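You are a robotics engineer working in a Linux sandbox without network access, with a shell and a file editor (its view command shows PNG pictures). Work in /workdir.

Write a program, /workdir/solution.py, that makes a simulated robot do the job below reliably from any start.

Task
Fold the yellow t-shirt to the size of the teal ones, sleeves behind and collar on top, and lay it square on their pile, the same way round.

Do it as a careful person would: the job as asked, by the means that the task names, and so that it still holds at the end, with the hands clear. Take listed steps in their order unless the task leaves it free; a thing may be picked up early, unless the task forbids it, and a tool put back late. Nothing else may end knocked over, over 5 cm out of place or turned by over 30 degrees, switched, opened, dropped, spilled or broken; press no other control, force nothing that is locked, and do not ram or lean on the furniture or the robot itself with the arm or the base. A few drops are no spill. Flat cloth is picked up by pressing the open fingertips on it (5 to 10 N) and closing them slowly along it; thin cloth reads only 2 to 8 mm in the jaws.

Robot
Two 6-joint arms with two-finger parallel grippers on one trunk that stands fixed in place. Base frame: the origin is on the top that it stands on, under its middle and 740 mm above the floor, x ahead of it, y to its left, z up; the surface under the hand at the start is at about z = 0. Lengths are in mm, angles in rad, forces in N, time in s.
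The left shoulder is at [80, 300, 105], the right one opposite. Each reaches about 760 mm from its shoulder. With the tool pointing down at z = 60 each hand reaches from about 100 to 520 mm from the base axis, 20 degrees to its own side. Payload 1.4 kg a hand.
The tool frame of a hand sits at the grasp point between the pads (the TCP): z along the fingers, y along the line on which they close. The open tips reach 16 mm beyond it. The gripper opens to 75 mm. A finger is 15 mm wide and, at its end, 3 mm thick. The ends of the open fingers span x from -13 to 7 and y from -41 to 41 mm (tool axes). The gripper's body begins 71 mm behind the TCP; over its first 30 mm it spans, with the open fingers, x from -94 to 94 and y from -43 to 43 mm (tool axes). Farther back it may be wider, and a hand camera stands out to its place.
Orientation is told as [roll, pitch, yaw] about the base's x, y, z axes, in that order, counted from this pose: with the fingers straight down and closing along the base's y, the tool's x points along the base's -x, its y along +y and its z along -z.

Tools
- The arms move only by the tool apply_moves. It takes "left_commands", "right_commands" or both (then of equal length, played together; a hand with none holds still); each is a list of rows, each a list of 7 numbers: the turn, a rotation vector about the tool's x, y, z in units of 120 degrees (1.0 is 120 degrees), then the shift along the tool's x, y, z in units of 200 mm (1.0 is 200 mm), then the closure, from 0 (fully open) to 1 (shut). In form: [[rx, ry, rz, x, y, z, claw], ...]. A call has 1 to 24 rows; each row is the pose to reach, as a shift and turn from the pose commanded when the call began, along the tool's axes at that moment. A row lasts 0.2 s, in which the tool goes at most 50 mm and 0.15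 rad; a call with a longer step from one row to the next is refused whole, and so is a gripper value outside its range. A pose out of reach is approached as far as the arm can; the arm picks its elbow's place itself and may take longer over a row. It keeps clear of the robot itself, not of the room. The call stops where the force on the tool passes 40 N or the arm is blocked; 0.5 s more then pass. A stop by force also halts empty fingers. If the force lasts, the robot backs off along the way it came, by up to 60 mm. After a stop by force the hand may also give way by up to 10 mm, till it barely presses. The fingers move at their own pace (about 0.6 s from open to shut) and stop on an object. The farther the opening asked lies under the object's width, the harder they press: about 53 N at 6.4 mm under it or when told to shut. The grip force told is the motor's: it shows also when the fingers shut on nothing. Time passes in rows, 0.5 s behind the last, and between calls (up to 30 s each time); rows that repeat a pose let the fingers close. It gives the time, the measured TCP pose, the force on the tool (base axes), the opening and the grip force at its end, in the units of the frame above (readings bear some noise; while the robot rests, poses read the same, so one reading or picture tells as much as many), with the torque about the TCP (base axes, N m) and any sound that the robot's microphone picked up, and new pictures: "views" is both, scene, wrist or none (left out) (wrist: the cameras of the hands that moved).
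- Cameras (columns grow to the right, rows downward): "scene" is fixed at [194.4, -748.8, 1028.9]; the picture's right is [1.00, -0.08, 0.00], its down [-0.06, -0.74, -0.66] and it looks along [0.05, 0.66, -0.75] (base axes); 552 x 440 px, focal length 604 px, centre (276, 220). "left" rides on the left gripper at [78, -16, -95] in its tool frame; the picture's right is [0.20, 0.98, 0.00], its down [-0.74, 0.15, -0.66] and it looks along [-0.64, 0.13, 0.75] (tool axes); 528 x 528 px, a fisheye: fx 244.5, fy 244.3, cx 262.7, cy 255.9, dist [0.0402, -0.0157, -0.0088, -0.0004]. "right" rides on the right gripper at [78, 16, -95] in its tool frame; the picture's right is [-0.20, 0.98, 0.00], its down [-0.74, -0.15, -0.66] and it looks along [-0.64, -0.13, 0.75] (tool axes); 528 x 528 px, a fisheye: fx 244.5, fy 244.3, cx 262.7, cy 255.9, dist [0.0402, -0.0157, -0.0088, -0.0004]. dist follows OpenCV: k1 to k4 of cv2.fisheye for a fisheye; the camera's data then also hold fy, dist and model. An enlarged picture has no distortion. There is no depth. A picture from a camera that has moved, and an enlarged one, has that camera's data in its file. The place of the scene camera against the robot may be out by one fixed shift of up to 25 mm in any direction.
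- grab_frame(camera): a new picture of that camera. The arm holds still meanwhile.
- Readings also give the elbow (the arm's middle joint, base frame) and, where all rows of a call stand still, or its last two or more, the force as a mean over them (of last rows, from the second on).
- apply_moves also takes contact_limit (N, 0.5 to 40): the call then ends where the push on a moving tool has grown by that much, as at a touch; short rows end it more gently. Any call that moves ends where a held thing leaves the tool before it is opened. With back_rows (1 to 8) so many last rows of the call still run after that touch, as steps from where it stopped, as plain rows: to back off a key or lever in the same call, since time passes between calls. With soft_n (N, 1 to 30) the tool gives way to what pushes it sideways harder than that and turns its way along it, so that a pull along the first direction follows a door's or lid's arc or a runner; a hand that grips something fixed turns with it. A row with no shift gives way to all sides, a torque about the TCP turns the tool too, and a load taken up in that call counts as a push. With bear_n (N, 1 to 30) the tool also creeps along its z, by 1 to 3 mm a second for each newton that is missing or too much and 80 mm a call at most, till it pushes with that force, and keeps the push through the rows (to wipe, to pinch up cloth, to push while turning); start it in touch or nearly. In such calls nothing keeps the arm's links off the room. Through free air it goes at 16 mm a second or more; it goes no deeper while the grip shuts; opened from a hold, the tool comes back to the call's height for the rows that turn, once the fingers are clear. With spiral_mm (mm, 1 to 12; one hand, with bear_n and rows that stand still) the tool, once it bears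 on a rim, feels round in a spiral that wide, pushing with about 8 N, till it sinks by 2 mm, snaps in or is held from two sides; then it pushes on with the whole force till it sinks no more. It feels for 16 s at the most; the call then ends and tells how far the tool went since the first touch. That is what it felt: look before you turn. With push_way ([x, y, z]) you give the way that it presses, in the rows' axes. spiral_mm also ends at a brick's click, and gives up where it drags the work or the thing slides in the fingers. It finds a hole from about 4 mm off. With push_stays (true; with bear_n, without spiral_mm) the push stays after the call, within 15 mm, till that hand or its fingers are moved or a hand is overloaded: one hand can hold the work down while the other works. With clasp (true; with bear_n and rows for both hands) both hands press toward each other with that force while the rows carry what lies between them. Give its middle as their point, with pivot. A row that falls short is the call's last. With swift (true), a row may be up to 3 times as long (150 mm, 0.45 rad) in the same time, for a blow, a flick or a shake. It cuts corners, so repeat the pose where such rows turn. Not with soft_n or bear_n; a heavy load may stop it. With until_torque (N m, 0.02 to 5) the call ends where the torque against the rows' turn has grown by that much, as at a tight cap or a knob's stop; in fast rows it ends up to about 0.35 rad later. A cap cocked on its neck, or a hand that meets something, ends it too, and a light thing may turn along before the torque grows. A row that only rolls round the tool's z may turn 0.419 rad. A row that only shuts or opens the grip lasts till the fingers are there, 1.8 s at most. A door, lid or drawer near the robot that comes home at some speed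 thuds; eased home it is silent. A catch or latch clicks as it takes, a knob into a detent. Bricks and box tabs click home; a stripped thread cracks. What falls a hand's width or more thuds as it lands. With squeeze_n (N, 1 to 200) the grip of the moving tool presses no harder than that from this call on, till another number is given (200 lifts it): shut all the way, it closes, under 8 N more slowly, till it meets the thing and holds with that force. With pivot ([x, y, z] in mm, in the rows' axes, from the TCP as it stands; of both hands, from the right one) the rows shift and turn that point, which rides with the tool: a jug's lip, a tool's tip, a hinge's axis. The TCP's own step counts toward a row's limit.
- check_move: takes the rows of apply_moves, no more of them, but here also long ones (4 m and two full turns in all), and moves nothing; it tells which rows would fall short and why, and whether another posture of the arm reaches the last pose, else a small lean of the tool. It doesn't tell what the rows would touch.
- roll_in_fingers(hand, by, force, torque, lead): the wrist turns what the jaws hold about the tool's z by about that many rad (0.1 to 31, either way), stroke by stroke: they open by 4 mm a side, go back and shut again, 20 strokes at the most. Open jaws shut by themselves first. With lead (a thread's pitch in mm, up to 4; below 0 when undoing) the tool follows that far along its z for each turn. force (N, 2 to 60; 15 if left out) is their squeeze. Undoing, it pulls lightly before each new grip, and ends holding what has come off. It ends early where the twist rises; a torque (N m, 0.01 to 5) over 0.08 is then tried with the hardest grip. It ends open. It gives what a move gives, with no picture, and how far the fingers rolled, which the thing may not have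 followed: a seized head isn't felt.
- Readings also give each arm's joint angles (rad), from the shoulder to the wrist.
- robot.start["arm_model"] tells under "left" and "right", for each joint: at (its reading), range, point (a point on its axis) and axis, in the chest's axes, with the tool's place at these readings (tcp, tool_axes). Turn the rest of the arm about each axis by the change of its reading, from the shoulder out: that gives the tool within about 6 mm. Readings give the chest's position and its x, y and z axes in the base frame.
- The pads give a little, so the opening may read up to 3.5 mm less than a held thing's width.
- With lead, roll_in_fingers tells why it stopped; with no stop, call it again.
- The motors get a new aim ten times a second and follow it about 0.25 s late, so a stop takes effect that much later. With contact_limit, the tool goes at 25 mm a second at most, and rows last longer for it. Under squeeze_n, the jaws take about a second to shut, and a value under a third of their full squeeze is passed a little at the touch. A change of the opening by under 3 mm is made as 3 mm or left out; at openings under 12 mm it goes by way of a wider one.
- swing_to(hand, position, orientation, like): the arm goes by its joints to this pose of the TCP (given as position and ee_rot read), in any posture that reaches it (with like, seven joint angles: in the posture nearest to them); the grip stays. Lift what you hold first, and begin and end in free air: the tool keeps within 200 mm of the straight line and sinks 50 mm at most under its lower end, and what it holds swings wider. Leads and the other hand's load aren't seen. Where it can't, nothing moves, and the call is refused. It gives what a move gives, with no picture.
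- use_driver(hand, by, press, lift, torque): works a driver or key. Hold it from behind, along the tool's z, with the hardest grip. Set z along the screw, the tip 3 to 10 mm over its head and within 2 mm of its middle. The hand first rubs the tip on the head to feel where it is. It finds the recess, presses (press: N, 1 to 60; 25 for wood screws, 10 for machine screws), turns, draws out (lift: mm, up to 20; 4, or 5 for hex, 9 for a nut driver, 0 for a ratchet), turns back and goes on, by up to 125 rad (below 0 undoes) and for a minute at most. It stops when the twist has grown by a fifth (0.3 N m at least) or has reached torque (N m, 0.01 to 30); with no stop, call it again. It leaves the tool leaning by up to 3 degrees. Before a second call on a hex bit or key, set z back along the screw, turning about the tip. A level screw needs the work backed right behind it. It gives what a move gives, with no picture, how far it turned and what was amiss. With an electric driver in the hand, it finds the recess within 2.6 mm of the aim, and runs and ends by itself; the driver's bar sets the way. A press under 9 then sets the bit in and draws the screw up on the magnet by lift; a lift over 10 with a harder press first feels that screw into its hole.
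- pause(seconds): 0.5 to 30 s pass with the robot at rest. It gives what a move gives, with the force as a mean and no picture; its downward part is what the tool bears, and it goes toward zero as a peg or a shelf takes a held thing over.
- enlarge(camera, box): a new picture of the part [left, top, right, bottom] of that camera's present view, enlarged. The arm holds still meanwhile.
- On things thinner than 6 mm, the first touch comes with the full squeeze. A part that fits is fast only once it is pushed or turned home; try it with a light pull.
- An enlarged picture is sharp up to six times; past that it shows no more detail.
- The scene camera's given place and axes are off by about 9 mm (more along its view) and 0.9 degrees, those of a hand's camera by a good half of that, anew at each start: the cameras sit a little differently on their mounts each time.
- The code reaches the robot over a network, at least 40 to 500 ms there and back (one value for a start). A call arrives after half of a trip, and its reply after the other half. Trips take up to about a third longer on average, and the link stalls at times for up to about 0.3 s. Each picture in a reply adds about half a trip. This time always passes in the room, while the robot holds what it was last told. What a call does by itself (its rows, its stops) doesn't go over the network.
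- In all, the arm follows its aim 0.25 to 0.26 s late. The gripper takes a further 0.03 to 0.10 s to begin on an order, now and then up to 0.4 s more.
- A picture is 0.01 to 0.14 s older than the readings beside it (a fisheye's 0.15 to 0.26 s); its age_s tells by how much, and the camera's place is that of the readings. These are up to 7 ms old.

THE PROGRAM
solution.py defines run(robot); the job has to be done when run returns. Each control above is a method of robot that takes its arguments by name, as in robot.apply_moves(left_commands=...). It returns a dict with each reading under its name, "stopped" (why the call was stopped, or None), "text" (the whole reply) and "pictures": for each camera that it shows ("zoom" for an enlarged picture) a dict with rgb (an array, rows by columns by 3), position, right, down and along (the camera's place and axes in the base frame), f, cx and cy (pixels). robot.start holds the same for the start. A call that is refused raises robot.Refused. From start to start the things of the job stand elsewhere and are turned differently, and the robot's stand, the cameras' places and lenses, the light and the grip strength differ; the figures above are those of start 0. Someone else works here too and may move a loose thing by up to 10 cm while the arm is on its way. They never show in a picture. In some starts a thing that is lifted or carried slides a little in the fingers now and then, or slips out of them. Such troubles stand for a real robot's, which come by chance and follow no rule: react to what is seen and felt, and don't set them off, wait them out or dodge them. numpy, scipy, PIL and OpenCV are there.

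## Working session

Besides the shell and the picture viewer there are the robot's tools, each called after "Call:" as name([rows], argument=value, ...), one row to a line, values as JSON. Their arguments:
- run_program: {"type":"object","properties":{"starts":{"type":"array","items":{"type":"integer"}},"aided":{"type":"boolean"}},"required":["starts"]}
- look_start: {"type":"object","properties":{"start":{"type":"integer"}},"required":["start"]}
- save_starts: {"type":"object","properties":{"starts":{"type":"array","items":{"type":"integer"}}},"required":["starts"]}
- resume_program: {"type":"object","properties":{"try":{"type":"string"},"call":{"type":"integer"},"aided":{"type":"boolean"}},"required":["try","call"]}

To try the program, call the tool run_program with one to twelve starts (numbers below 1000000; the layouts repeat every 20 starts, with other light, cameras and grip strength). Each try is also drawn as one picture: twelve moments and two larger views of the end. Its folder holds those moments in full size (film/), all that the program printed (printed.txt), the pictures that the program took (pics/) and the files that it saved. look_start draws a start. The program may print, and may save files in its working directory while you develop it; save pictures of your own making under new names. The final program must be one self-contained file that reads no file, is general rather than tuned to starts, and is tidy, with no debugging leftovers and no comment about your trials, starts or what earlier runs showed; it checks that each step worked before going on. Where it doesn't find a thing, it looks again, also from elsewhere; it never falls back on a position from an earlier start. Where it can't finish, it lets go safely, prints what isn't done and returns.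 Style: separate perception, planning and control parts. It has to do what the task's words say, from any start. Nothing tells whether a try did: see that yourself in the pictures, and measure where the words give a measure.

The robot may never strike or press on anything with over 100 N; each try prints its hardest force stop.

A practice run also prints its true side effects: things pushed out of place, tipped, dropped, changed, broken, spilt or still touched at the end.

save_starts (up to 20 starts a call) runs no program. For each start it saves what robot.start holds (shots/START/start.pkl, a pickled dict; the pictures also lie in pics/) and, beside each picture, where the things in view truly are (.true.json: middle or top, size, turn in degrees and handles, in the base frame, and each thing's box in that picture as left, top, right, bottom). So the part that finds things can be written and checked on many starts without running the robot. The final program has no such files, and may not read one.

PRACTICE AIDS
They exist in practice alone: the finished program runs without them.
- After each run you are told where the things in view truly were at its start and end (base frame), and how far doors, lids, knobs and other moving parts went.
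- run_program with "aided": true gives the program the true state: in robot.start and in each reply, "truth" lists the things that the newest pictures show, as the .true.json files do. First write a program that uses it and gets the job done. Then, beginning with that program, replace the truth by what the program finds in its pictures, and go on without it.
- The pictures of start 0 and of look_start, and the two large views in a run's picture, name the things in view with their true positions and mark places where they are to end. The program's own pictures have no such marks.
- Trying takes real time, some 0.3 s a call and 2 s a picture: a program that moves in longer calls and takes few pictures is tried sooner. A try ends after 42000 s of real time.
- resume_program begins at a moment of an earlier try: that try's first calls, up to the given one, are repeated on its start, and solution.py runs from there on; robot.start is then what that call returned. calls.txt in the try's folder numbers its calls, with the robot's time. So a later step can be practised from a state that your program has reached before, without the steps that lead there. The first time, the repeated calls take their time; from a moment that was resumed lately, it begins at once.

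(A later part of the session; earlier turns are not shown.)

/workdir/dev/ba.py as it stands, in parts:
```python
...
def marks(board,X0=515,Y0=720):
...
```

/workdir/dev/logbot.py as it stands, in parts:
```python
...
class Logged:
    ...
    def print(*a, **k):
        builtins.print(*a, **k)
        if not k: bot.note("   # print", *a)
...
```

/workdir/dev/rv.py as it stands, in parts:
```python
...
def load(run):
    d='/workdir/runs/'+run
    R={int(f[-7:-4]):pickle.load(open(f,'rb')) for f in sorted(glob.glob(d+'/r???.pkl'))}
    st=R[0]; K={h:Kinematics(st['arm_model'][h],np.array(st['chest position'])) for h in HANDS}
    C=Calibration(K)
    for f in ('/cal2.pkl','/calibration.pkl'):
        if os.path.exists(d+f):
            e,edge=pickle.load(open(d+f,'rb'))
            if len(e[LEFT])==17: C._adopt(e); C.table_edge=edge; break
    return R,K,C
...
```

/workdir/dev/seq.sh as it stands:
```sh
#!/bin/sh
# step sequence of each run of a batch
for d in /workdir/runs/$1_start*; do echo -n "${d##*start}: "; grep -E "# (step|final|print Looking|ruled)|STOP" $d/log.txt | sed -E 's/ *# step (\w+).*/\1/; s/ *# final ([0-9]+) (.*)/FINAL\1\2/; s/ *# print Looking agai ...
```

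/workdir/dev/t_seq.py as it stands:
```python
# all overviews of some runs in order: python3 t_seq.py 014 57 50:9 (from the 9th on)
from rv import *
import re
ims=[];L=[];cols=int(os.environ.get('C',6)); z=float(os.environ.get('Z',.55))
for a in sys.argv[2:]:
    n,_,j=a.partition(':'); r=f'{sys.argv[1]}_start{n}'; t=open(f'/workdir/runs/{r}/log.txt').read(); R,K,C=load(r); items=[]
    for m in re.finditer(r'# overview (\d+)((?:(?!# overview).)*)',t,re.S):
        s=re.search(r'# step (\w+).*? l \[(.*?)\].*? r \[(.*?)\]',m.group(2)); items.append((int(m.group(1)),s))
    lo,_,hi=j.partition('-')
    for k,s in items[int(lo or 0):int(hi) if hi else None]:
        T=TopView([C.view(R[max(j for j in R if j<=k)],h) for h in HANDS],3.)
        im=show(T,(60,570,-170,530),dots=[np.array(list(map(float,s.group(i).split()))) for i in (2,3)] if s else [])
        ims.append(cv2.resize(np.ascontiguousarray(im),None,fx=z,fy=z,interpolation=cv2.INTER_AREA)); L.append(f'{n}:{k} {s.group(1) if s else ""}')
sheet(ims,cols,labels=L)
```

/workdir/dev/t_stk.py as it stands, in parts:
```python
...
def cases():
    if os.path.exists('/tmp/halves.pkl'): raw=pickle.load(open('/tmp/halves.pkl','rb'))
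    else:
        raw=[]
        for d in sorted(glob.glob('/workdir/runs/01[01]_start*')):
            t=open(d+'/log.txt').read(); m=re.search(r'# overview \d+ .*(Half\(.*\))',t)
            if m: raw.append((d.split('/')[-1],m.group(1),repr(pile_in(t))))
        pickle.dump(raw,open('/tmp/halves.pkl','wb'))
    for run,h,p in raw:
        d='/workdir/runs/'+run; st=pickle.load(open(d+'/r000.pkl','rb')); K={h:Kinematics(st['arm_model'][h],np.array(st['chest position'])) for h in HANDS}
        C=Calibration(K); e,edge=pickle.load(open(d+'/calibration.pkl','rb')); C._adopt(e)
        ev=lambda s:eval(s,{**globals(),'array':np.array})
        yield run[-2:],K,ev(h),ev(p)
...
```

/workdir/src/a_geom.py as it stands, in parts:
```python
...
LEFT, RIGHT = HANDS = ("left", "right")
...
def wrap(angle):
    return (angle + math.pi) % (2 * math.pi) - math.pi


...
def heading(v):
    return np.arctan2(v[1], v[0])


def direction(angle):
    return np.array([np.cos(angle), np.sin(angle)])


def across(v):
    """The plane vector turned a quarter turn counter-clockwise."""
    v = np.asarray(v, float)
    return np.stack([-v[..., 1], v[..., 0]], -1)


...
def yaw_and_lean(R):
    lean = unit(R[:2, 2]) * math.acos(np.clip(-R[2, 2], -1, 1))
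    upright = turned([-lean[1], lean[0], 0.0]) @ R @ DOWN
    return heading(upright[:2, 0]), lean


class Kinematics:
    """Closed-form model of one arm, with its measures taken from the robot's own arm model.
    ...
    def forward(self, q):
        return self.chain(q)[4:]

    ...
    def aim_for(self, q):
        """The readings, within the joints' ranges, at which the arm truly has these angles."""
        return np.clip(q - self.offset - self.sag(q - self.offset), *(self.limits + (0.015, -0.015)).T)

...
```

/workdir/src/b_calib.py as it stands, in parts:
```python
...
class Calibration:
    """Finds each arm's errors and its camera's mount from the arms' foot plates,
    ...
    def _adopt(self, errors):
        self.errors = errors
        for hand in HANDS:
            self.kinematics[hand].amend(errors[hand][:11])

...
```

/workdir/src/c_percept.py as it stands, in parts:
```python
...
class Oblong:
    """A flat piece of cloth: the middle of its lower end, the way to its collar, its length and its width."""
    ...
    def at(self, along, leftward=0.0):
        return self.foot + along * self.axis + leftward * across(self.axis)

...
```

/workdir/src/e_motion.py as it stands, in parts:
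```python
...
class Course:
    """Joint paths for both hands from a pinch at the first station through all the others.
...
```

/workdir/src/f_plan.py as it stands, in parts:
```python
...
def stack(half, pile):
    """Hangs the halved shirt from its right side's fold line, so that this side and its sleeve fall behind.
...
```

```bash
cd /workdir/dev; ./seq.sh 017 | grep -v '^$'; python3 t_fin.py 017 84 85 86 87 88 89:1 90 90:1 91 92 93 94; python3 t_half.py 017 | cut -c1-150; grep -h "# waist" ../runs/017_start8[456]/log.txt | uniq | tr '\n' ' '
```

```text
84: sp tu fl ha sp fl ha sp fl ha ST FINAL111[] 
85: sp fl ha sp fl ha XX ST FINAL80[] 
86: sp fl ha sp fl ha sp fl ha ST FINAL102[] 
87: sp fl sp fl ha X ST FINAL69[] 
88: sp fl !(the right hand caught no clo) fl sp fl ha XX ST FINAL77[] 
89: sp fl ha ST FINAL50[] unfold sp tu fl sp fl ha ST FINAL123[] 
90: sp !(the right hand lost the clot) drag sp sp fl tu fl ha sp fl ha ST FINAL123["its size is not the pile's"] unfold sp tu fl ha ST FINAL178['its collar is out of place'] 
91: sp fl ha ST FINAL50[] 
92: sp fl !(the left hand lost the cloth) sp sp sp fl tu fl ha ST FINAL110[] 
93: sp tu fl ha ST !(the left hand lost the cloth) sp sp sp fl ha ST FINAL119[] 
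94: sp fl ha ST !(the right hand lost the clot) sp sp sp sp sp sp sp sp sp fl ha ST FINAL170[] 
95: sp tu fl ha ST FINAL60["its edges are off the pile's", "its size is not the pile's", 'it is not square'] unfold !(the left hand caught no clot) FINAL66["its edges are off the pile's", "its size is not the pile's", 'it is not square'] unfold !(the left hand caught no clot) FINAL72["its edges are off the pile's", "its size is not 
84 pile 214x172 edges(collar,fold,far,near) [-1.  2.  2.  8.] out [2. 3. 2. 4.] size 215x182 box 220x188 collar [ -2. -12.] 0
85 pile 212x169 edges(collar,fold,far,near) [ 6. -3.  3.  6.] out [3. 1. 2. 7.] size 215x178 box 219x188 collar [ 9. -5.] 0
86 pile 215x172 edges(collar,fold,far,near) [-5. 13.  6.  3.] out [ 2. 12.  1.  4.] size 223x181 box 237x186 collar [-21.  -2.] 0
87 pile 212x169 edges(collar,fold,far,near) [-3. -2. 10.  8.] out [7. 4. 3. 9.] size 207x187 box 218x199 collar [ 8. -1.] 0
88 pile 215x172 edges(collar,fold,far,near) [ 2. -5.  1.  3.] out [3. 1. 7. 8.] size 213x176 box 217x190 collar [1. 0.] 0
89:1 pile 210x169 edges(collar,fold,far,near) [-3.  5.  6.  9.] out [1. 5. 4. 3.] size 212x185 box 218x192 collar [ -1. -11.] 0
90 pile 211x171 edges(collar,fold,far,near) [ -7.  14. -14.  -1.] out [3. 3. 2. 5.] size 218x156 box 223x163 collar [-3. -2.] 1
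90:1 pile 212x171 edges(collar,fold,far,near) [-4.  8. -9.  4.] out [4. 5. 3. 6.] size 215x166 box 225x174 collar [ 2. 10.] 1
91 pile 211x170 edges(collar,fold,far,near) [-2.  3. -1. -3.] out [ 2.  6.  1. 10.] size 212x167 box 220x178 collar [-1. 11.] 0
92 pile 213x170 edges(collar,fold,far,near) [-7.  4. -1.  5.] out [7. 5. 1. 6.] size 210x174 box 222x181 collar [-4. -3.] 0
93 pile 211x170 edges(collar,fold,far,near) [-2. -0. -1.  2.] out [2. 1. 2. 6.] size 209x171 box 211x179 collar [ 3. -4.] 0
94 pile 214x172 edges(collar,fold,far,near) [0. 7. 2. 2.] out [2. 5. 1. 6.] size 221x176 box 228x183 collar [-9.  2.] 0
84: 49 foot [233. 223.] hd -0.34 w 322 len 200 lf 5 hems [229. 228.] col [189.   6.] cr 1246 pr 1.08 A 88 reach 243 -244 ok True
84: 75 foot [223. 229.] hd -0.35 w 320 len 205 lf 0 hems [225. 224.] col [196.  -2.] cr 1028 pr 1.14 A 80 reach 218 -202 ok True
84:101 foot [236. 221.] hd -0.32 w 320 len 215 lf 0 hems [220. 218.] col [207.  -2.] cr 641 pr 1.13 A 79 reach 219 -205 ok True ->  []
85: 40 foot [226. 228.] hd -0.38 w 314 len 227 lf -2 hems [209. 209.] col [218.  -5.] cr 889 pr 1.10 A 79 reach 246 -202 ok True
85: 66 foot [235. 224.] hd -0.33 w 316 len 217 lf -2 hems [220. 212.] col [208.  -4.] cr 466 pr 1.10 A 77 reach 215 -205 ok True ->  []
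86: 40 foot [235. 226.] hd -0.33 w 314 len 201 lf 2 hems [229. 231.] col [190.  -2.] cr 718 pr 1.15 A 82 reach 237 -193 ok True
86: 66 foot [236. 225.] hd -0.33 w 316 len 207 lf -2 hems [222. 228.] col [199. -13.] cr 562 pr 1.12 A 82 reach 243 -209 ok True
86: 92 foot [228. 224.] hd -0.37 w 322 len 211 lf 1 hems [222. 224.] col [200.  -9.] cr 610 pr 1.16 A 81 reach 248 -207 ok True ->  []
87: 57 foot [231. 222.] hd -0.36 w 320 len 215 lf 2 hems [218. 212.] col [205.  -5.] cr 850 pr 1.07 A 80 reach 247 -201 ok True ->  []
88: 63 foot [238. 220.] hd -0.30 w 322 len 213 lf -2 hems [221. 219.] col [205. -10.] cr 1188 pr 1.15 A 80 reach 239 -203 ok True ->  []
89: 40 foot [229. 224.] hd -0.37 w 320 len 214 lf 2 hems [220. 214.] col [205.  -1.] cr 907 pr 1.05 A 79 reach 240 -195 ok True ->  []
89:113 foot [239. 220.] hd -0.30 w 310 len 213 lf -1 hems [219. 218.] col [205.  -6.] cr 389 pr 1.05 A 76 reach 203 -202 ok True ->  []
90: 87 foot [240. 217.] hd -0.30 w 312 len 207 lf 1 hems [221. 226.] col [199.  -5.] cr 1004 pr 1.08 A 85 reach 232 -246 ok True
90:113 foot [229. 223.] hd -0.35 w 324 len 215 lf 1 hems [213. 218.] col [207.   1.] cr 684 pr 1.09 A 77 reach 210 -197 ok True ->  ["its size is not 
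90:168 foot [231. 223.] hd -0.36 w 316 len 216 lf 4 hems [207. 210.] col [209.   2.] cr 790 pr 1.06 A 80 reach 221 -240 ok True ->  ['its collar is ou
91: 40 foot [234. 221.] hd -0.34 w 316 len 214 lf 2 hems [220. 222.] col [207.  -0.] cr 961 pr 1.05 A 81 reach 247 -193 ok True ->  []
92:100 foot [236. 220.] hd -0.31 w 316 len 209 lf 5 hems [225. 220.] col [200.   8.] cr 529 pr 1.16 A 82 reach 216 -239 ok True ->  []
93: 49 foot [228. 224.] hd -0.35 w 316 len 211 lf 2 hems [218. 213.] col [202.   2.] cr 974 pr 1.15 A 83 reach 246 -243 ok True
93:109 foot [231. 227.] hd -0.33 w 318 len 216 lf -1 hems [215. 220.] col [206.  -8.] cr 1127 pr 1.13 A 80 reach 244 -199 ok True ->  []
94: 40 foot [232. 222.] hd -0.33 w 320 len 214 lf 1 hems [221. 221.] col [207.  -1.] cr 1143 pr 1.11 A 81 reach 246 -198 ok True
94:160 foot [232. 221.] hd -0.35 w 314 len 212 lf -0 hems [227. 221.] col [200.   3.] cr 902 pr 1.07 A 78 reach 214 -193 ok True ->  []
95: 50 foot [234. 224.] hd -0.36 w 316 len 214 lf 1 hems [218. 212.] col [205.   2.] cr 684 pr 1.08 A 79 reach 233 -208 ok True ->  ["its edges are of
   # waist 229.0    # waist 220.45899388122007    # waist 215.0968226099829    # waist 205.0    # waist 212.058967698431    # waist 232.0    # waist 222.9721387481509    # waist 217.08548253300125 
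```

View /tmp/v.png

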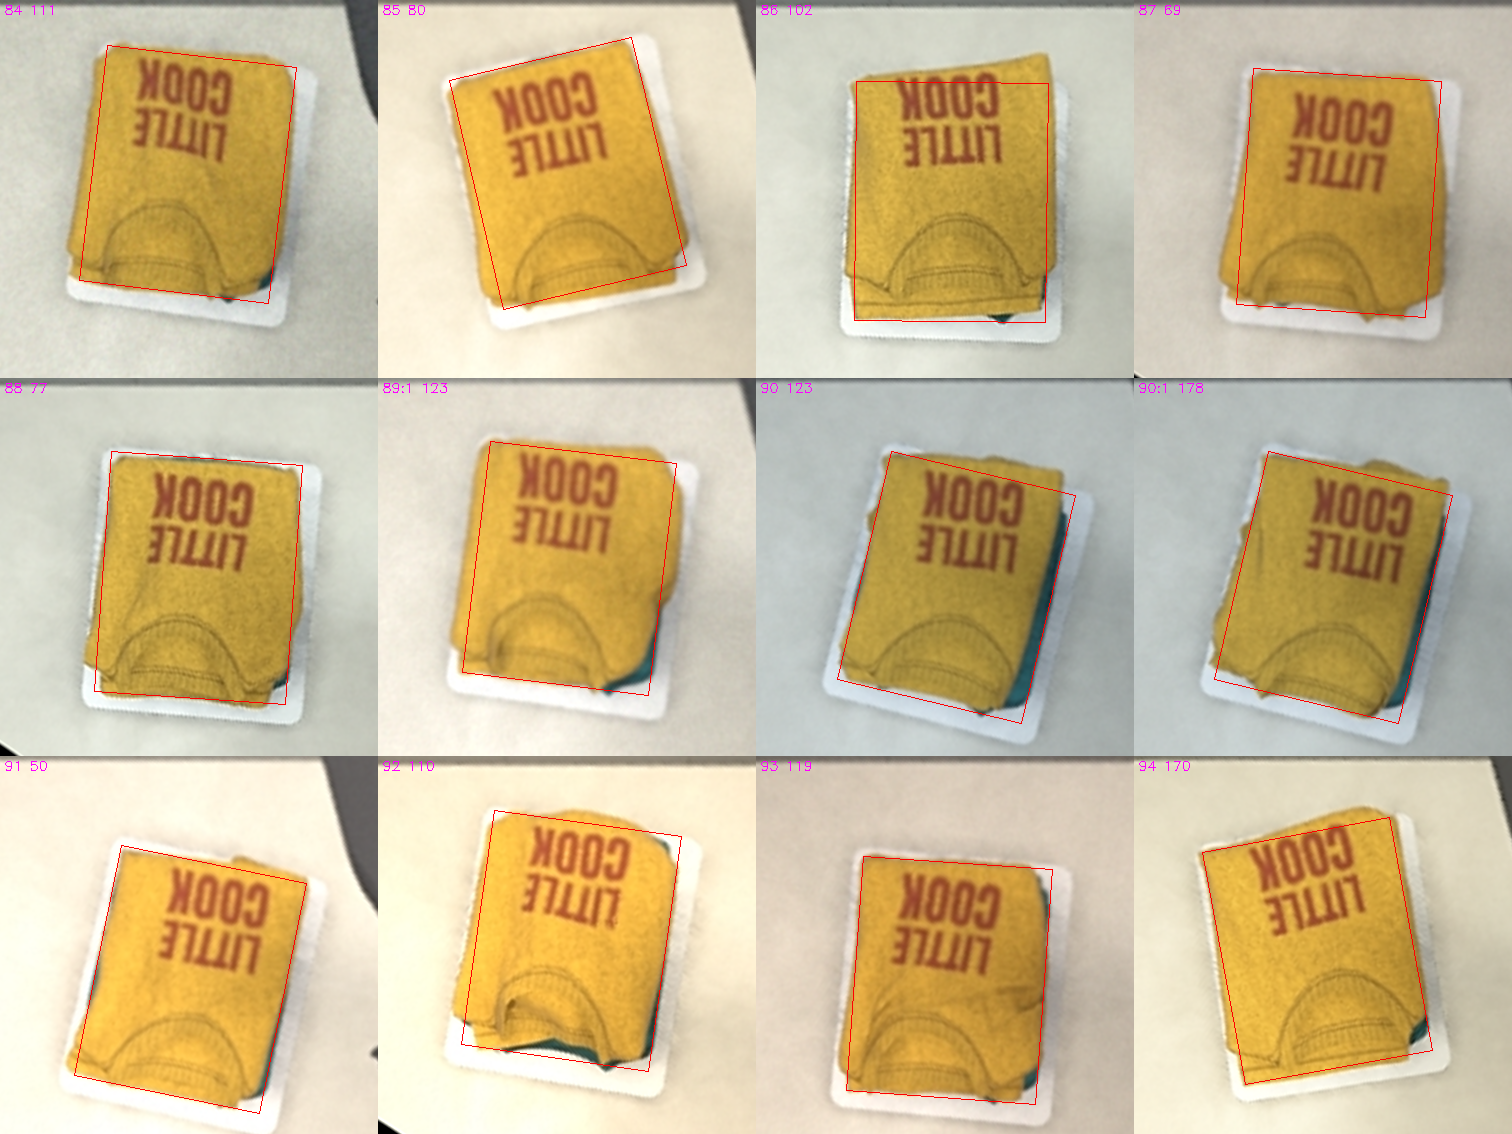

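```bash
cd /workdir; for r in 017_start90 017_start91 017_start86 017_start94 016_start78 016_start76 016_start82 017_start87; do echo == $r; awk '/# step stack/{buf=$0; on=1; next} on&&/# at/{buf=buf"\n"$0} /# final/{if(on)print buf; on=0}' runs/$r/log.txt | sed -n '1p;3,7p' | cut -c1-150; done; cat shots/10/pics/*left.true.json 2>/dev/null | head -c 900; ls shots/10 shots/10/pics
```

```text
== 017_start90
   # step stack cost 7.3 gap 17/8 l [206. 138.] swerve 0.30 r [372.  70.] swerve 0.00
   # at l tip [207. 130.   6.] err [ 14. -21.  14.] w 3.8 r tip [371.  69.   8.] err [ 4.  9. 25.] w 6.5
   # at l tip [301. 193. 320.] err [ 0. -1. -2.] w 3.5 r tip [356.  30. 318.] err [-2.  4. -4.] w 5.7
   # at l tip [ 408. -123.  360.] err [-6.  1. -3.] w 3.2 r tip [245. -83. 362.] err [ 5.  0. -1.] w 5.4
   # at l tip [ 367. -306.  224.] err [-4. -1. -3.] w 3.2 r tip [ 202. -263.  229.] err [5. 1. 2.] w 5.4
   # at l tip [ 407. -135.   72.] err [-4. -5.  6.] w 3.0 r tip [ 237. -104.   67.] err [ 2. -3.  1.] w 5.4
== 017_start91
   # step stack cost 7.3 gap 14/9 l [213. 135.] swerve 0.30 r [379.  70.] swerve -0.00
   # at l tip [214. 127.   6.] err [ 15. -23.  15.] w 4.9 r tip [379.  68.   8.] err [ 9.  8. 28.] w 8.0
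   # at l tip [300. 193. 320.] err [-1. -1. -2.] w 2.8 r tip [357.  31. 320.] err [-2.  5. -2.] w 4.5
   # at l tip [ 396. -110.  362.] err [-4.  2. -1.] w 2.4 r tip [231. -75. 361.] err [ 4.  1. -2.] w 4.2
   # at l tip [ 360. -292.  228.] err [-4.  2.  1.] w 2.4 r tip [ 194. -259.  230.] err [ 4. -0.  4.] w 4.2
   # at l tip [ 396. -121.   69.] err [-3. -2.  2.] w 2.4 r tip [225. -98.  69.] err [ 2. -3.  3.] w 4.2
== 017_start86
   # step stack cost 1.4 gap 36/26 l [204. 138.] swerve 0.30 r [364.  69.] swerve -0.00
   # at l tip [206. 132.   7.] err [ 18. -21.  17.] w 4.0 r tip [365.  66.   7.] err [10.  7. 26.] w 3.8
   # at l tip [301. 189. 324.] err [-1. -4.  1.] w 3.8 r tip [358.  31. 321.] err [-0.  3. -2.] w 3.5
   # at l tip [401. -97. 356.] err [-6.  1. -7.] w 3.5 r tip [235. -95. 362.] err [ 2. -0. -1.] w 3.0
   # at l tip [ 401. -281.  206.] err [ -3.   1. -22.] w 3.5 r tip [ 231. -280.  229.] err [1. 0. 1.] w 3.0
   # at l tip [ 408. -107.   72.] err [ 2. -5.  5.] w 3.2 r tip [ 233. -114.   66.] err [ 0. -2. -0.] w 3.0
== 017_start94
   # step stack cost 1.2 gap 36/41 l [209. 135.] swerve 0.30 r [371.  69.] swerve -0.00
   # at l tip [209. 130.   7.] err [ 14. -19.  15.] w 5.2 r tip [371.  69.   9.] err [ 5. 10. 27.] w 6.8
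   # at l tip [302. 192. 324.] err [-0. -0.  1.] w 3.2 r tip [355.  30. 325.] err [-3.  3.  3.] w 6.0
   # at l tip [383. -68. 362.] err [-9.  1. -2.] w 2.8 r tip [223. -98. 364.] err [3. 3. 1.] w 5.6
   # at l tip [ 419. -251.  230.] err [-5.  1.  2.] w 2.8 r tip [ 256. -282.  231.] err [4. 2. 3.] w 5.6
   # at l tip [392. -81.  71.] err [-1. -6.  5.] w 2.8 r tip [ 225. -117.   69.] err [2. 1. 3.] w 5.6
== 016_start78
   # step stack cost 1.4 gap 51/40 l [208. 140.] swerve 0.30 r [372.  77.] swerve 0.00
   # at l tip [208. 132.   6.] err [ 13. -21.  14.] w 5.3 r tip [372.  76.   8.] err [ 6.  9. 27.] w 4.6
   # at l tip [301. 191. 321.] err [-0. -2. -0.] w 4.9 r tip [359.  33. 320.] err [ 1.  6. -1.] w 4.2
   # at l tip [397. -80. 361.] err [-10.   0.  -1.] w 4.9 r tip [235. -85. 362.] err [ 3.  2. -1.] w 4.2
   # at l tip [ 410. -266.  224.] err [-5.  1. -1.] w 4.9 r tip [ 243. -270.  226.] err [4. 3. 1.] w 4.2
   # at l tip [404. -96.  71.] err [-3. -8.  5.] w 4.6 r tip [ 235. -110.   68.] err [ 2. -2.  2.] w 4.2
== 016_start76
   # step stack cost 2.2 gap 28/23 l [222. 133.] swerve 0.30 r [388.  75.] swerve 0.00
   # at l tip [223. 128.   5.] err [ 16. -19.  14.] w 3.7 r tip [386.  72.   7.] err [ 8.  6. 27.] w 4.7
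   # at l tip [302. 189. 321.] err [ 1. -4.  0.] w 3.4 r tip [356.  32. 318.] err [-3.  5. -3.] w 4.7
   # at l tip [408. -88. 359.] err [-12.  -2.  -3.] w 3.1 r tip [248. -84. 360.] err [ 3. -1. -2.] w 4.7
   # at l tip [ 410. -272.  227.] err [-7.  0.  2.] w 3.1 r tip [ 246. -268.  227.] err [4. 2. 2.] w 4.7
   # at l tip [ 414. -100.   68.] err [-5. -5.  2.] w 3.1 r tip [ 247. -105.   67.] err [ 3. -1.  1.] w 4.7
== 016_start82
   # step stack cost 9.0 gap 11/31 l [218. 133.] swerve 0.30 r [384.  70.] swerve 0.00
   # at l tip [218. 125.   6.] err [ 14. -22.  14.] w 3.0 r tip [382.  68.   6.] err [12.  8. 29.] w 7.4
   # at l tip [300. 190. 322.] err [-1. -4.  0.] w 2.9 r tip [358.  33. 317.] err [-1.  7. -5.] w 4.6
   # at l tip [ 420. -101.  360.] err [-12.  -3.  -2.] w 2.7 r tip [258. -90. 361.] err [ 3. -0. -2.] w 4.2
   # at l tip [ 415. -287.  228.] err [-8. -3.  2.] w 2.7 r tip [ 252. -276.  227.] err [4. 1. 1.] w 4.2
   # at l tip [ 426. -110.   68.] err [-6. -5.  2.] w 2.6 r tip [ 257. -111.   68.] err [ 2. -2.  2.] w 4.2
== 017_start87
   # step stack cost 1.6 gap 32/36 l [208. 138.] swerve 0.30 r [373.  69.] swerve 0.00
   # at l tip [210. 131.   6.] err [ 16. -21.  15.] w 6.8 r tip [371.  68.   7.] err [ 9.  9. 27.] w 7.9
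   # at l tip [303. 188. 321.] err [ 2. -6. -0.] w 4.0 r tip [357.  32. 316.] err [-2.  6. -5.] w 5.0
   # at l tip [ 402. -110.  362.] err [-13.  -1.   0.] w 4.0 r tip [ 242. -100.  360.] err [ 4. -3. -2.] w 4.7
   # at l tip [ 393. -297.  225.] err [-9. -1. -1.] w 4.0 r tip [ 230. -282.  227.] err [5. 1. 2.] w 4.7
   # at l tip [ 408. -123.   73.] err [-7. -5.  7.] w 4.0 r tip [ 239. -120.   68.] err [ 3. -1.  2.] w 4.7
{"time_s": 0.0, "things": [{"name": "yellow t-shirt", "centre": [279.0, 207.0, 32.0], "corners": [[379.0, 278.0, 4.0], [330.0, 308.0, 4.0], [162.0, 159.0, 8.0], [235.0, 108.0, 2.0]], "top_z": 111.0, "own_corners": [[275.0, 286.0, 1.0], [283.0, 214.0, 1.0], [181.0, 158.0, 1.0], [356.0, 262.0, 1.0]], "lies_open": 0.2, "neck": [257.0, 123.0, 5.0], "box": [-5, -21, 330, 202]}, {"name": "folded teal t-shirt", "centre": [301.0, -189.0, 40.0], "size": [189.0, 229.0, 21.0], "yaw": 77.0, "tilt": 0, "foot_top_z": [30.0, 51.0]}, {"name": "folded teal t-shirt", "centre": [291.0, -188.0, 19.0], "size": [189.0, 229.0, 21.0], "yaw": 74.0, "tilt": 0, "foot_top_z": [7.0, 31.0]}, {"name": "white board", "centre": [295.0, -192.0, 5.0], "size": [220.0, 260.0, 9.0], "yaw": 75.0, "tilt": 0, "foot_top_z": [0.0, 9.0]}]}shots/10:
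pics
start.pkl

shots/10/pics:
000_left.json
000_left.png
000_left.true.json
000_right.json
000_right.png
000_right.true.json
000_scene.json
000_scene.png
000_scene.true.json
```

```bash
cd /workdir/dev; python3 t_seq.py 017 94:4-15 92:2-8 93:5-9
```

```text
(no output)
```

View /tmp/v.png

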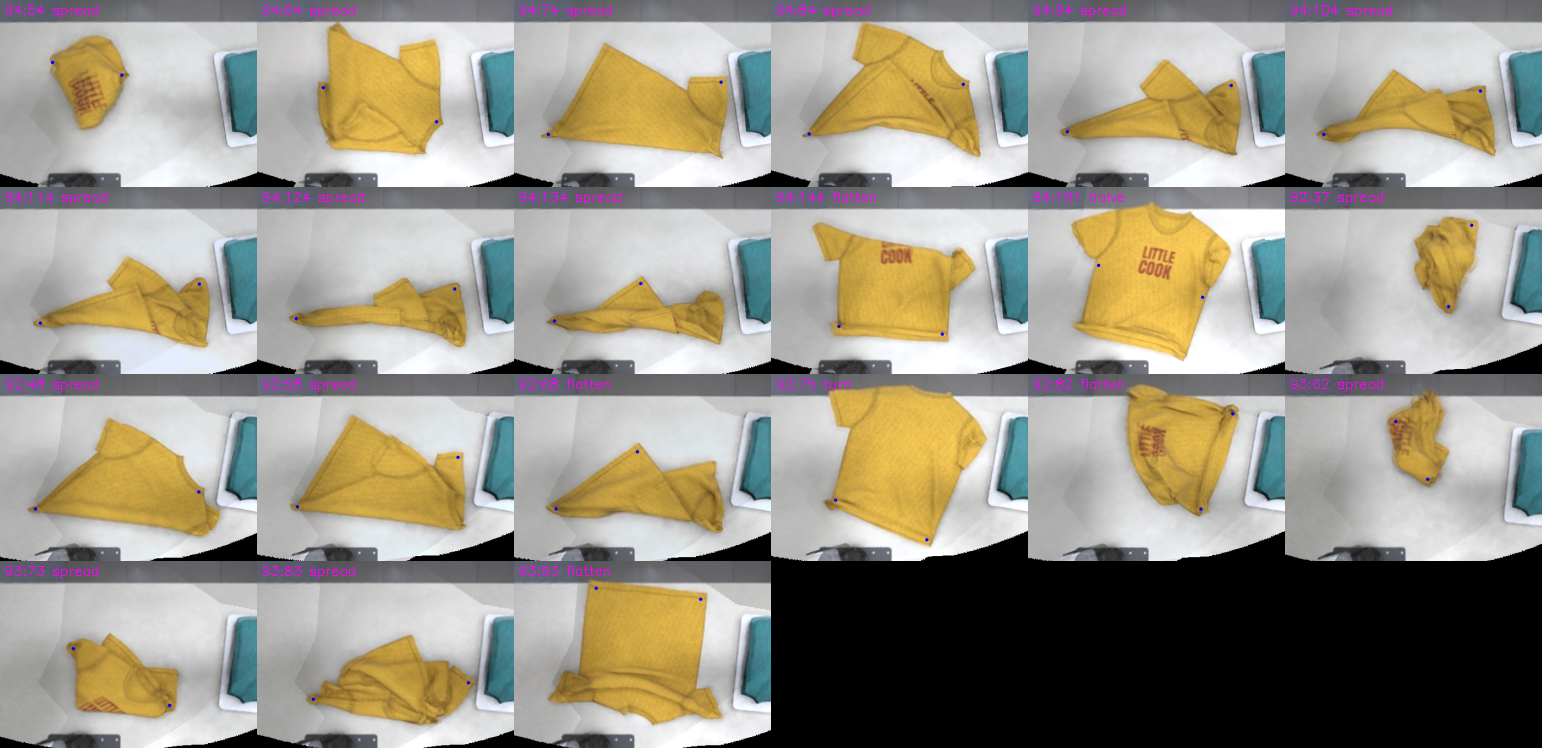

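```bash
cd /workdir; awk '/# step stack/{on=1} on{print}' runs/017_start86/log.txt | grep apply_moves | sed -n 3,7p | cut -c1-330; cat > dev/truth.txt <<'EOF'
016 72 326 -183 82 328 -184 64 229 -164
016 73 289 -183 86 292 -183 64 182 -165
016 74 314 -173 100 326 -170 65 223 -188
016 75 306 -192 86 307 -194 64 199 -169
016 76 323 -175 89 326 -174 64 224 -160
016 77 333 -177 91 338 -178 63 223 -174
016 78 317 -175 92 332 -171 63 229 -184
016 79 332 -181 108 337 -180 66 233 -220
016 80 308 -191 91 319 -186 69 224 -177
016 81 346 -173 95 347 -170 64 237 -172
016 82 336 -184 87 337 -187 64 236 -183
016 83 308 -176 92 317 -177 63 206 -185
017 84 335 -178 83 341 -176 64 238 -158
017 85 334 -180 103 334 -176 63 233 -194
017 86 310 -184 89 331 -186 63 231 -187
017 87 318 -194 86 318 -195 65 218 -173
017 88 313 -188 86 314 -189 65 212 -172
017 89 319 -181 83 328 -181 65 226 -160
017 90 301 -189 77 316 -183 63 197 -175
017 91 289 -180 79 301 -181 63 197 -167
017 92 326 -183 82 334 -185 68 237 -170
017 93 289 -183 86 296 -182 67 196 -163
017 94 314 -173 100 329 -171 62 230 -199
EOF
cat > dev/t_tru.py <<'EOF'
from rv import *
import re
rows=[]
for l in open('truth.txt'):
    b,n,*v=l.split(); v=list(map(float,v))
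    if sys.argv[1:] and b not in sys.argv[1:]: continue
    t=open(f'/workdir/runs/{b}_start{n}/log.txt').read()
    p=re.findall(r'# pile Oblong\(foot=array\(\[(.*?)\]\), axis=array\(\[(.*?)\]\), length=np.float64\((.*?)\), width=np.float64\((.*?)\)',t)[-1]
    o=Oblong(np.array(eval(p[0])),np.array(eval(p[1])),float(p[2]),float(p[3]))
    ax=direction(math.radians(v[2]+90)); M=np.c_[ax,across(ax)]; c=np.array(v[:2])
    rows.append([*((o.at(o.length/2)-c)@M),math.degrees(wrap(heading(o.axis)-heading(ax))),*((v[3:5]-c)@M),v[5],*((np.array(v[6:8])-v[3:5])@M),*((np.array(v[6:8])-c)@M)])
    print(n,np.round(rows[-1]))
print('my pile (along,far,deg) | packet (along,far,z) | neck-packet | neck-pile'); print(np.mean(rows,0).round(1)); print(np.std(rows,0).round(1))
EOF
cd dev; python3 t_tru.py
```

```text
97 apply_moves rows 15 t=332.5 real 146/5322 | l [302.5, 198.8, 314.3] F[-0.9, -1.5, -2.1] w3.8 g46.8 | r [362.0, 17.6, 327.2] F[-1.6, -0.1, -2.7] w3.5 g52.6   
98 apply_moves rows 17 t=336.6 real 130/5452 | l [421.4, -77.5, 337.5] F[5.0, -4.9, 6.2] w3.5 g45.6 | r [227.2, -103.6, 370.7] F[1.7, -0.5, -2.6] w3.0 g50.2   
99 apply_moves rows 11 t=339.5 real 80/5532 | l [429.3, -264.3, 182.0] F[8.5, -10.8, 4.2] w3.5 g45.3 | r [226.3, -282.1, 237.2] F[1.0, 1.0, 1.5] w3.0 g50.1   
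100 apply_moves rows 12 t=342.6 real 87/5619 | l [426.5, -87.2, 69.8] F[-0.1, -2.1, 1.3] w3.2 g44.2 | r [227.9, -112.0, 79.1] F[0.2, -3.6, -0.9] w3.0 g50.2   
101 apply_moves rows 15 t=347.0 real 53/5673 | l [450.1, 97.8, 270.9] F[-3.1, 0.4, -6.3] w18.2 g0.0 | r [312.5, -84.3, 292.1] F[-0.7, -0.1, -0.5] w19.0 g0.0   
72 [  2.   1.  -0.  -2.   1.  64. 101.  -6.  99.  -5.]
73 [  0.   1.  -1.  -3.  -0.  64. 111. -10. 108. -10.]
74 [ -1.   3.   0. -12.  -1.  65. 105.  -0.  92.  -1.]
75 [  0.  -1.  -0.  -1.   2.  64. 109. -17. 108. -15.]
76 [  1.   1.  -0.  -3.  -1.  64. 102. -12.  99. -13.]
77 [  1.   0.   0.  -5.   1.  63. 115.  -6. 110.  -5.]
78 [  0.   0.   0. -15.  -3.  63. 103.   9.  88.   6.]
79 [  1.   1.   0.  -5.   1.  66. 111.   6. 106.   6.]
80 [  0.   0.   0. -11.  -5.  69.  95. -11.  84. -15.]
81 [  2.   1.   0.  -1.  -3.  64. 110.  -8. 108. -10.]
82 [  3.   1.   1.  -1.   3.  64. 101.   1. 100.   4.]
83 [  1.   2.   0.  -9.   1.  63. 111.   4. 102.   5.]
84 [  1.   1.   0.  -6.  -3.  64. 104.  -5.  99.  -8.]
85 [ -1.   1.   0.  -1.  -4.  63. 102.  -5. 102.  -9.]
86 [  1.   1.   0. -21.   2.  63. 100.   3.  79.   4.]
87 [  1.   0.  -0.  -0.   1.  65. 101. -15. 101. -14.]
88 [  3.   0.  -0.  -1.   1.  65. 103. -10. 102.  -9.]
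89 [ -0.   1.   0.  -9.  -1.  65. 104.  -8.  95. -10.]
90 [ -1.  -0.  -0. -13.  -9.  63. 118.  19. 104.  10.]
91 [ -0.   1.  -1. -12.  -1.  63. 105.   6.  93.   5.]
92 [ 2.  1. -0. -8.  1. 68. 98. -1. 90. -0.]
93 [  0.   1.  -0.  -7.  -1.  67. 101. -12.  94. -13.]
94 [ -0.   2.   0. -15.   1.  62. 102.  10.  87.  11.]
my pile (along,far,deg) | packet (along,far,z) | neck-packet | neck-pile
[  0.7   0.7   0.1  -7.1  -0.8  64.4 104.9  -3.   97.9  -3.8]
[1.1 0.7 0.3 5.7 2.7 1.7 5.5 9.  8.2 8.5]
```

```bash
cd /workdir; tail -12 runs/017_start86/calls.txt | cut -c1-250; awk '/# step stack/{on=1} on{print}' runs/017_start86/log.txt | cut -c1-200 | head -8; grep -h "# agree" runs/017_start8[567]/log.txt; cat dev/t_plan.py | head -40
```

```text
92 314.1 s apply_moves
93 321.5 s apply_moves
94 321.6 s check_move
95 323.9 s apply_moves
96 328.8 s apply_moves
97 332.5 s apply_moves
98 336.6 s apply_moves
99 339.5 s apply_moves
100 342.6 s apply_moves
101 347.0 s apply_moves
102 350.7 s apply_moves
103 351.2 s grab_frame
   # step stack cost 1.4 gap 36/26 l [204. 138.] swerve 0.30 r [364.  69.] swerve -0.00
   # waist 217.08548253300125
95 apply_moves rows 8 t=323.9 real 7/5061 | l [212.0, 159.6, 57.0] F[0.6, 0.2, 1.1] w48.0 g0.0 | r [371.8, 62.2, 64.2] F[1.9, 1.6, 0.3] w48.0 g0.0   
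   # at l tip [202. 136.  50.] err [-2. -2.  1.] w 48.0 r tip [369.  68.  52.] err [ 4. -1.  2.] w 48.0
96 apply_moves rows 18 t=328.8 real 115/5176 | l [215.7, 155.0, 12.3] F[0.9, -1.5, 6.8] w4.0 g48.3 | r [366.9, 59.7, 19.6] F[1.7, 1.0, 8.2] w3.8 g55.0   
   # at l tip [206. 132.   7.] err [ 18. -21.  17.] w 4.0 r tip [365.  66.   7.] err [10.  7. 26.] w 3.8
97 apply_moves rows 15 t=332.5 real 146/5322 | l [302.5, 198.8, 314.3] F[-0.9, -1.5, -2.1] w3.8 g46.8 | r [362.0, 17.6, 327.2] F[-1.6, -0.1, -2.7] w3.5 g52.6   
   # at l tip [301. 189. 324.] err [-1. -4.  1.] w 3.8 r tip [358.  31. 321.] err [-0.  3. -2.] w 3.5
   # agree 1.0 [510.42  -0.  ]
   # agree 0.9166666666666666 [509.26  -0.  ]
   # agree 1.0 [510.24  -0.  ]
# re-plans logged steps from saved views: python3 t_plan.py run kinds starts
from rv import *
import re,time
from t_col4 import pile_in
AX={SPREAD:direction(math.pi),TURN:direction(-.15+math.pi/2),FLATTEN:direction(SLANT-math.pi/2),HALVE:direction(SLANT-math.pi/2)}
def steps(run,after):
    R,K,C=load(run); t=open(f'/workdir/runs/{run}/log.txt').read(); pile=pile_in(t); last=None
    for m in re.finditer(r'# (step|overview|final|print Looking) (\w+)',t):
        if m.group(1)=='step': last=m.group(2); continue
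        if m.group(1)=='print Looking': last=None; continue
        if str(last) not in after: continue
        k=int(m.group(2)); views=[C.view(R[max(j for j in R if j<=k)],h) for h in HANDS]
        top=TopView(views[1:],65.) if m.group(1)=='final' else TopView(views,3.) if last else TopView(views,0.,strict=True)
        if not top.shirt: continue
        prev=last and Move(last,[Bar(np.array([175.,200]),0,1.45,450)]*2,AX.get(last,pile.axis))
        t0=time.time(); fails=0; c=None
        for mv in moves_for(top,prev,pile,C.table_edge[0]):
            try: c=Course(K,mv.stations,pile,mv.swerves); break
            except OutOfReach: fails+=1
        if c: yield K,top,mv,c,k,last,fails,time.time()-t0
def gaps(K,c):
    H=c.holds; return np.round([gap_between(H[LEFT].hulls,H[RIGHT].hulls),gap_between(H[LEFT].read_hulls,H[RIGHT].read_hulls),min(gap_to_trunk(K[h],H[h].hulls) for h in HANDS),min(gap_to_trunk(K[h],H[h].read_hulls) for h in HANDS)])
def pinches(K,c): 
    yl=[yaw_and_lean(K[h].forward(c.paths[h][0])[1]) for h in HANDS]
    return f'swerve {np.round([wrap(2*(y-c.stations[0].heading))/2 for y,l in yl],2)} lean {np.round([np.linalg.norm(l) for y,l in yl],2)}'
def one(n):
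    return [f'{n}:{k} {last} > {mv.kind} fails {fails} cost {c.cost:.1f} t {dt:.1f} {gaps(K,c)} {pinches(K,c)}' for K,top,mv,c,k,last,fails,dt in itertools.islice(steps(f'{sys.argv[1]}_start{n}',sys.argv[2].split(',')),int(os.environ.get('N',9)))]
if __name__=='__main__':
    from multiprocessing import Pool
    with Pool(2) as P:
        for r in P.imap(one,sys.argv[3:]): print(*r,sep='\n')
```

View /workdir/runs/017_start86/film.png

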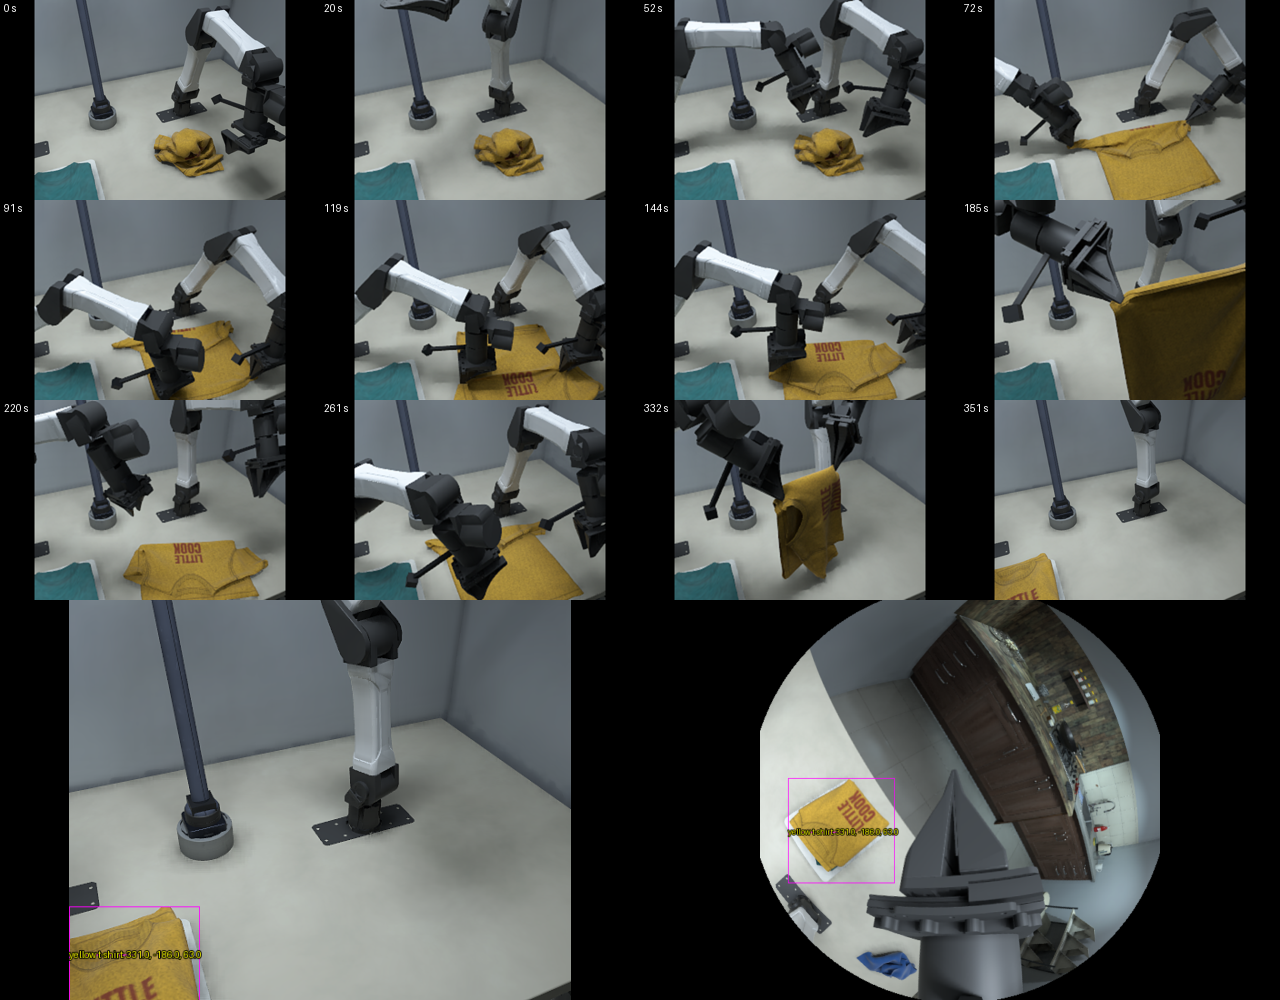

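```bash
cd /workdir/dev; cat > t_stk2.py <<'EOF'
# re-plans the last stack of a run: python3 t_stk2.py 017:86 ...
from rv import *
import re
def case(a):
    b,n=a.split(':'); r=f'{b}_start{n}'; d='/workdir/runs/'+r; t=open(d+'/log.txt').read()
    st=pickle.load(open(d+'/r000.pkl','rb')); K={h:Kinematics(st['arm_model'][h],np.array(st['chest position'])) for h in HANDS}
    C=Calibration(K); e,edge=pickle.load(open(d+'/calibration.pkl','rb')); C._adopt(e)
    t=t[:t.rindex('# step stack')]; ev=lambda s:eval(s,{**globals(),'array':np.array})
    return K,e,ev(re.findall(r'(Half\(.*\))',t)[-1]),ev(re.findall(r'# pile (Oblong\(.*\))',t)[-1])
if __name__=='__main__':
  for a in sys.argv[1:]:
    K,e,half,pile=case(a); mv=stack(half,pile); c=Course(K,mv.stations,pile,mv.swerves)
    print(a,'cost',round(c.cost,1),'offsets deg',np.degrees(e[LEFT][:6]).round(1),np.degrees(e[RIGHT][:6]).round(1))
    for k in (5,6,8):
        print('  ',k,*[f'{K[h].aim_for(c.paths[h][c.marks[k]]).round(2)} {K[h].nominal.forward(K[h].aim_for(c.paths[h][c.marks[k]]))[0].round()} lean {yaw_and_lean(K[h].forward(c.paths[h][c.marks[k]])[1])[1].round(2)}' for h in HANDS])
  print(K[LEFT].limits.T)
EOF
python3 t_stk2.py 017:86 017:90 017:91 016:78 016:72 017:94
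```

```text
017:86 cost 1.4 offsets deg [ -0.    1.8  -1.1 -10.1  -0.5   4.1] [-0.2  2.  -1.3 -2.  -0.7 -1.3]
   5 [ 0.75  0.51  0.59  1.21  1.15 -1.8 ] [427. -79. 344.] lean [ 0.33 -0.98] [ 1.13 -0.29  1.21  1.44  2.18  0.92] [ 226. -104.  372.] lean [0.89 0.33]
   6 [ 0.94  0.96  0.52  0.69  1.11 -1.69] [ 433. -267.  202.] lean [ 0.15 -1.16] [ 0.17 -0.64  1.85  1.35  1.68  0.17] [ 225. -283.  237.] lean [ 0.6  -0.01]
   8 [ 0.67  0.88  0.86  1.26  0.88 -1.97] [424. -83.  66.] lean [-0.24 -0.7 ] [ 1.1  -0.16  2.19  0.92  2.16  1.  ] [ 227. -111.   79.] lean [ 0.61 -0.11]
017:90 cost 7.1 offsets deg [-0.   2.3 -1.3  2.8  0.6  0.1] [-0.7  1.8 -1.   3.8 -1.3 -0.1]
   5 [ 0.85  0.45  0.65  0.97  1.2  -1.52] [ 401. -117.  392.] lean [ 0.31 -0.99] [ 0.98 -0.31  1.2   1.42  1.86  1.6 ] [217. -73. 392.] lean [0.64 0.42]
   6 [ 1.05  0.85  0.62  0.52  1.11 -1.25] [ 359. -301.  254.] lean [ 0.03 -1.12] [ 0.17 -0.82  1.87  1.44  1.66  0.87] [ 189. -259.  248.] lean [0.56 0.02]
   8 [ 0.76  0.89  0.8   1.13  0.89 -1.65] [ 411. -134.   86.] lean [-0.3  -0.64] [ 1.01 -0.05  2.02  1.1   1.93  1.66] [222. -76.  84.] lean [ 0.27 -0.2 ]
017:91 cost 7.5 offsets deg [ 0.   2.7 -1.7  0.2  0.1 -3. ] [-0.7  2.5 -1.   0.2 -2.6  4.1]
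   5 [ 0.82  0.46  0.6   1.14  1.18 -1.7 ] [399. -98. 378.] lean [ 0.27 -0.94] [ 0.94 -0.3   1.2   1.45  1.83  1.48] [219. -82. 381.] lean [0.63 0.44]
   6 [ 1.03  0.81  0.67  0.65  1.09 -1.65] [ 364. -284.  241.] lean [-0.01 -1.04] [ 0.14 -0.83  1.91  1.44  1.63  0.75] [ 184. -262.  238.] lean [0.59 0.06]
   8 [ 0.74  0.92  0.74  1.31  0.89 -1.9 ] [ 403. -112.   79.] lean [-0.35 -0.58] [ 1.   -0.03  1.99  1.15  1.93  1.55] [218. -85.  86.] lean [ 0.28 -0.19]
016:78 cost 1.4 offsets deg [ 0.7  2.2 -1.2  1.3  1.2  2.9] [-0.3  2.5 -0.8  2.6 -0.5 -3.5]
   5 [ 0.74  0.4   0.67  1.13  1.05 -1.79] [406. -75. 385.] lean [ 0.22 -0.96] [ 1.21 -0.28  1.16  1.43  2.17  1.  ] [210. -85. 388.] lean [0.84 0.37]
   6 [ 0.93  0.88  0.55  0.67  1.02 -1.61] [ 417. -263.  245.] lean [ 0.03 -1.07] [ 0.2  -0.67  1.85  1.29  1.67  0.2 ] [ 232. -272.  245.] lean [0.6  0.02]
   8 [ 0.68  0.69  1.17  0.99  0.83 -1.97] [415. -90.  84.] lean [-0.29 -0.68] [ 1.18 -0.21  2.2   0.87  2.16  1.07] [213. -86.  86.] lean [ 0.61 -0.08]
016:72 cost 6.4 offsets deg [-0.3  2.1 -1.1  2.  -1.8 -1.1] [ 0.1  2.4 -1.4 -7.4 -0.1 -0.6]
   5 [ 0.8   0.54  0.47  1.13  1.21 -1.73] [ 423. -101.  387.] lean [ 0.3  -0.94] [ 1.   -0.22  1.21  1.42  2.15  0.91] [ 257. -105.  356.] lean [0.93 0.26]
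   6 [ 1.01  0.87  0.62  0.56  1.14 -1.67] [ 398. -290.  249.] lean [ 0.05 -1.09] [ 0.31 -0.59  1.85  1.4   1.82  0.4 ] [ 222. -273.  226.] lean [ 0.61 -0.08]
   8 [ 0.72  0.9   0.79  1.17  0.92 -1.9 ] [ 432. -118.   82.] lean [-0.3  -0.64] [ 0.98 -0.01  2.05  1.02  2.16  1.01] [ 254. -118.   78.] lean [ 0.59 -0.19]
017:94 cost 1.2 offsets deg [-0.3  2.3 -1.4 -0.5 -0.6 -1.3] [ 0.2  2.2 -1.   2.   0.2  1.1]
   5 [ 0.73  0.4   0.63  1.24  1.03 -1.66] [392. -59. 376.] lean [ 0.17 -0.96] [ 0.94 -0.31  1.15  1.42  1.75  0.67] [ 206. -103.  385.] lean [0.64 0.52]
   6 [ 0.9   0.88  0.54  0.72  1.03 -1.43] [ 426. -244.  238.] lean [ 0.04 -1.08] [ 0.08 -0.44  1.68  1.43  1.54 -0.11] [ 249. -284.  246.] lean [0.39 0.06]
   8 [ 0.68  0.81  0.94  1.3   0.88 -1.86] [398. -70.  78.] lean [-0.37 -0.59] [ 0.99 -0.12  2.09  0.98  1.87  0.71] [ 214. -103.   83.] lean [ 0.33 -0.07]
[[-2.58 -1.54  0.03 -1.54  0.03 -2.06]
 [ 3.02  2.06  3.05  1.54  3.11  2.06]]
```

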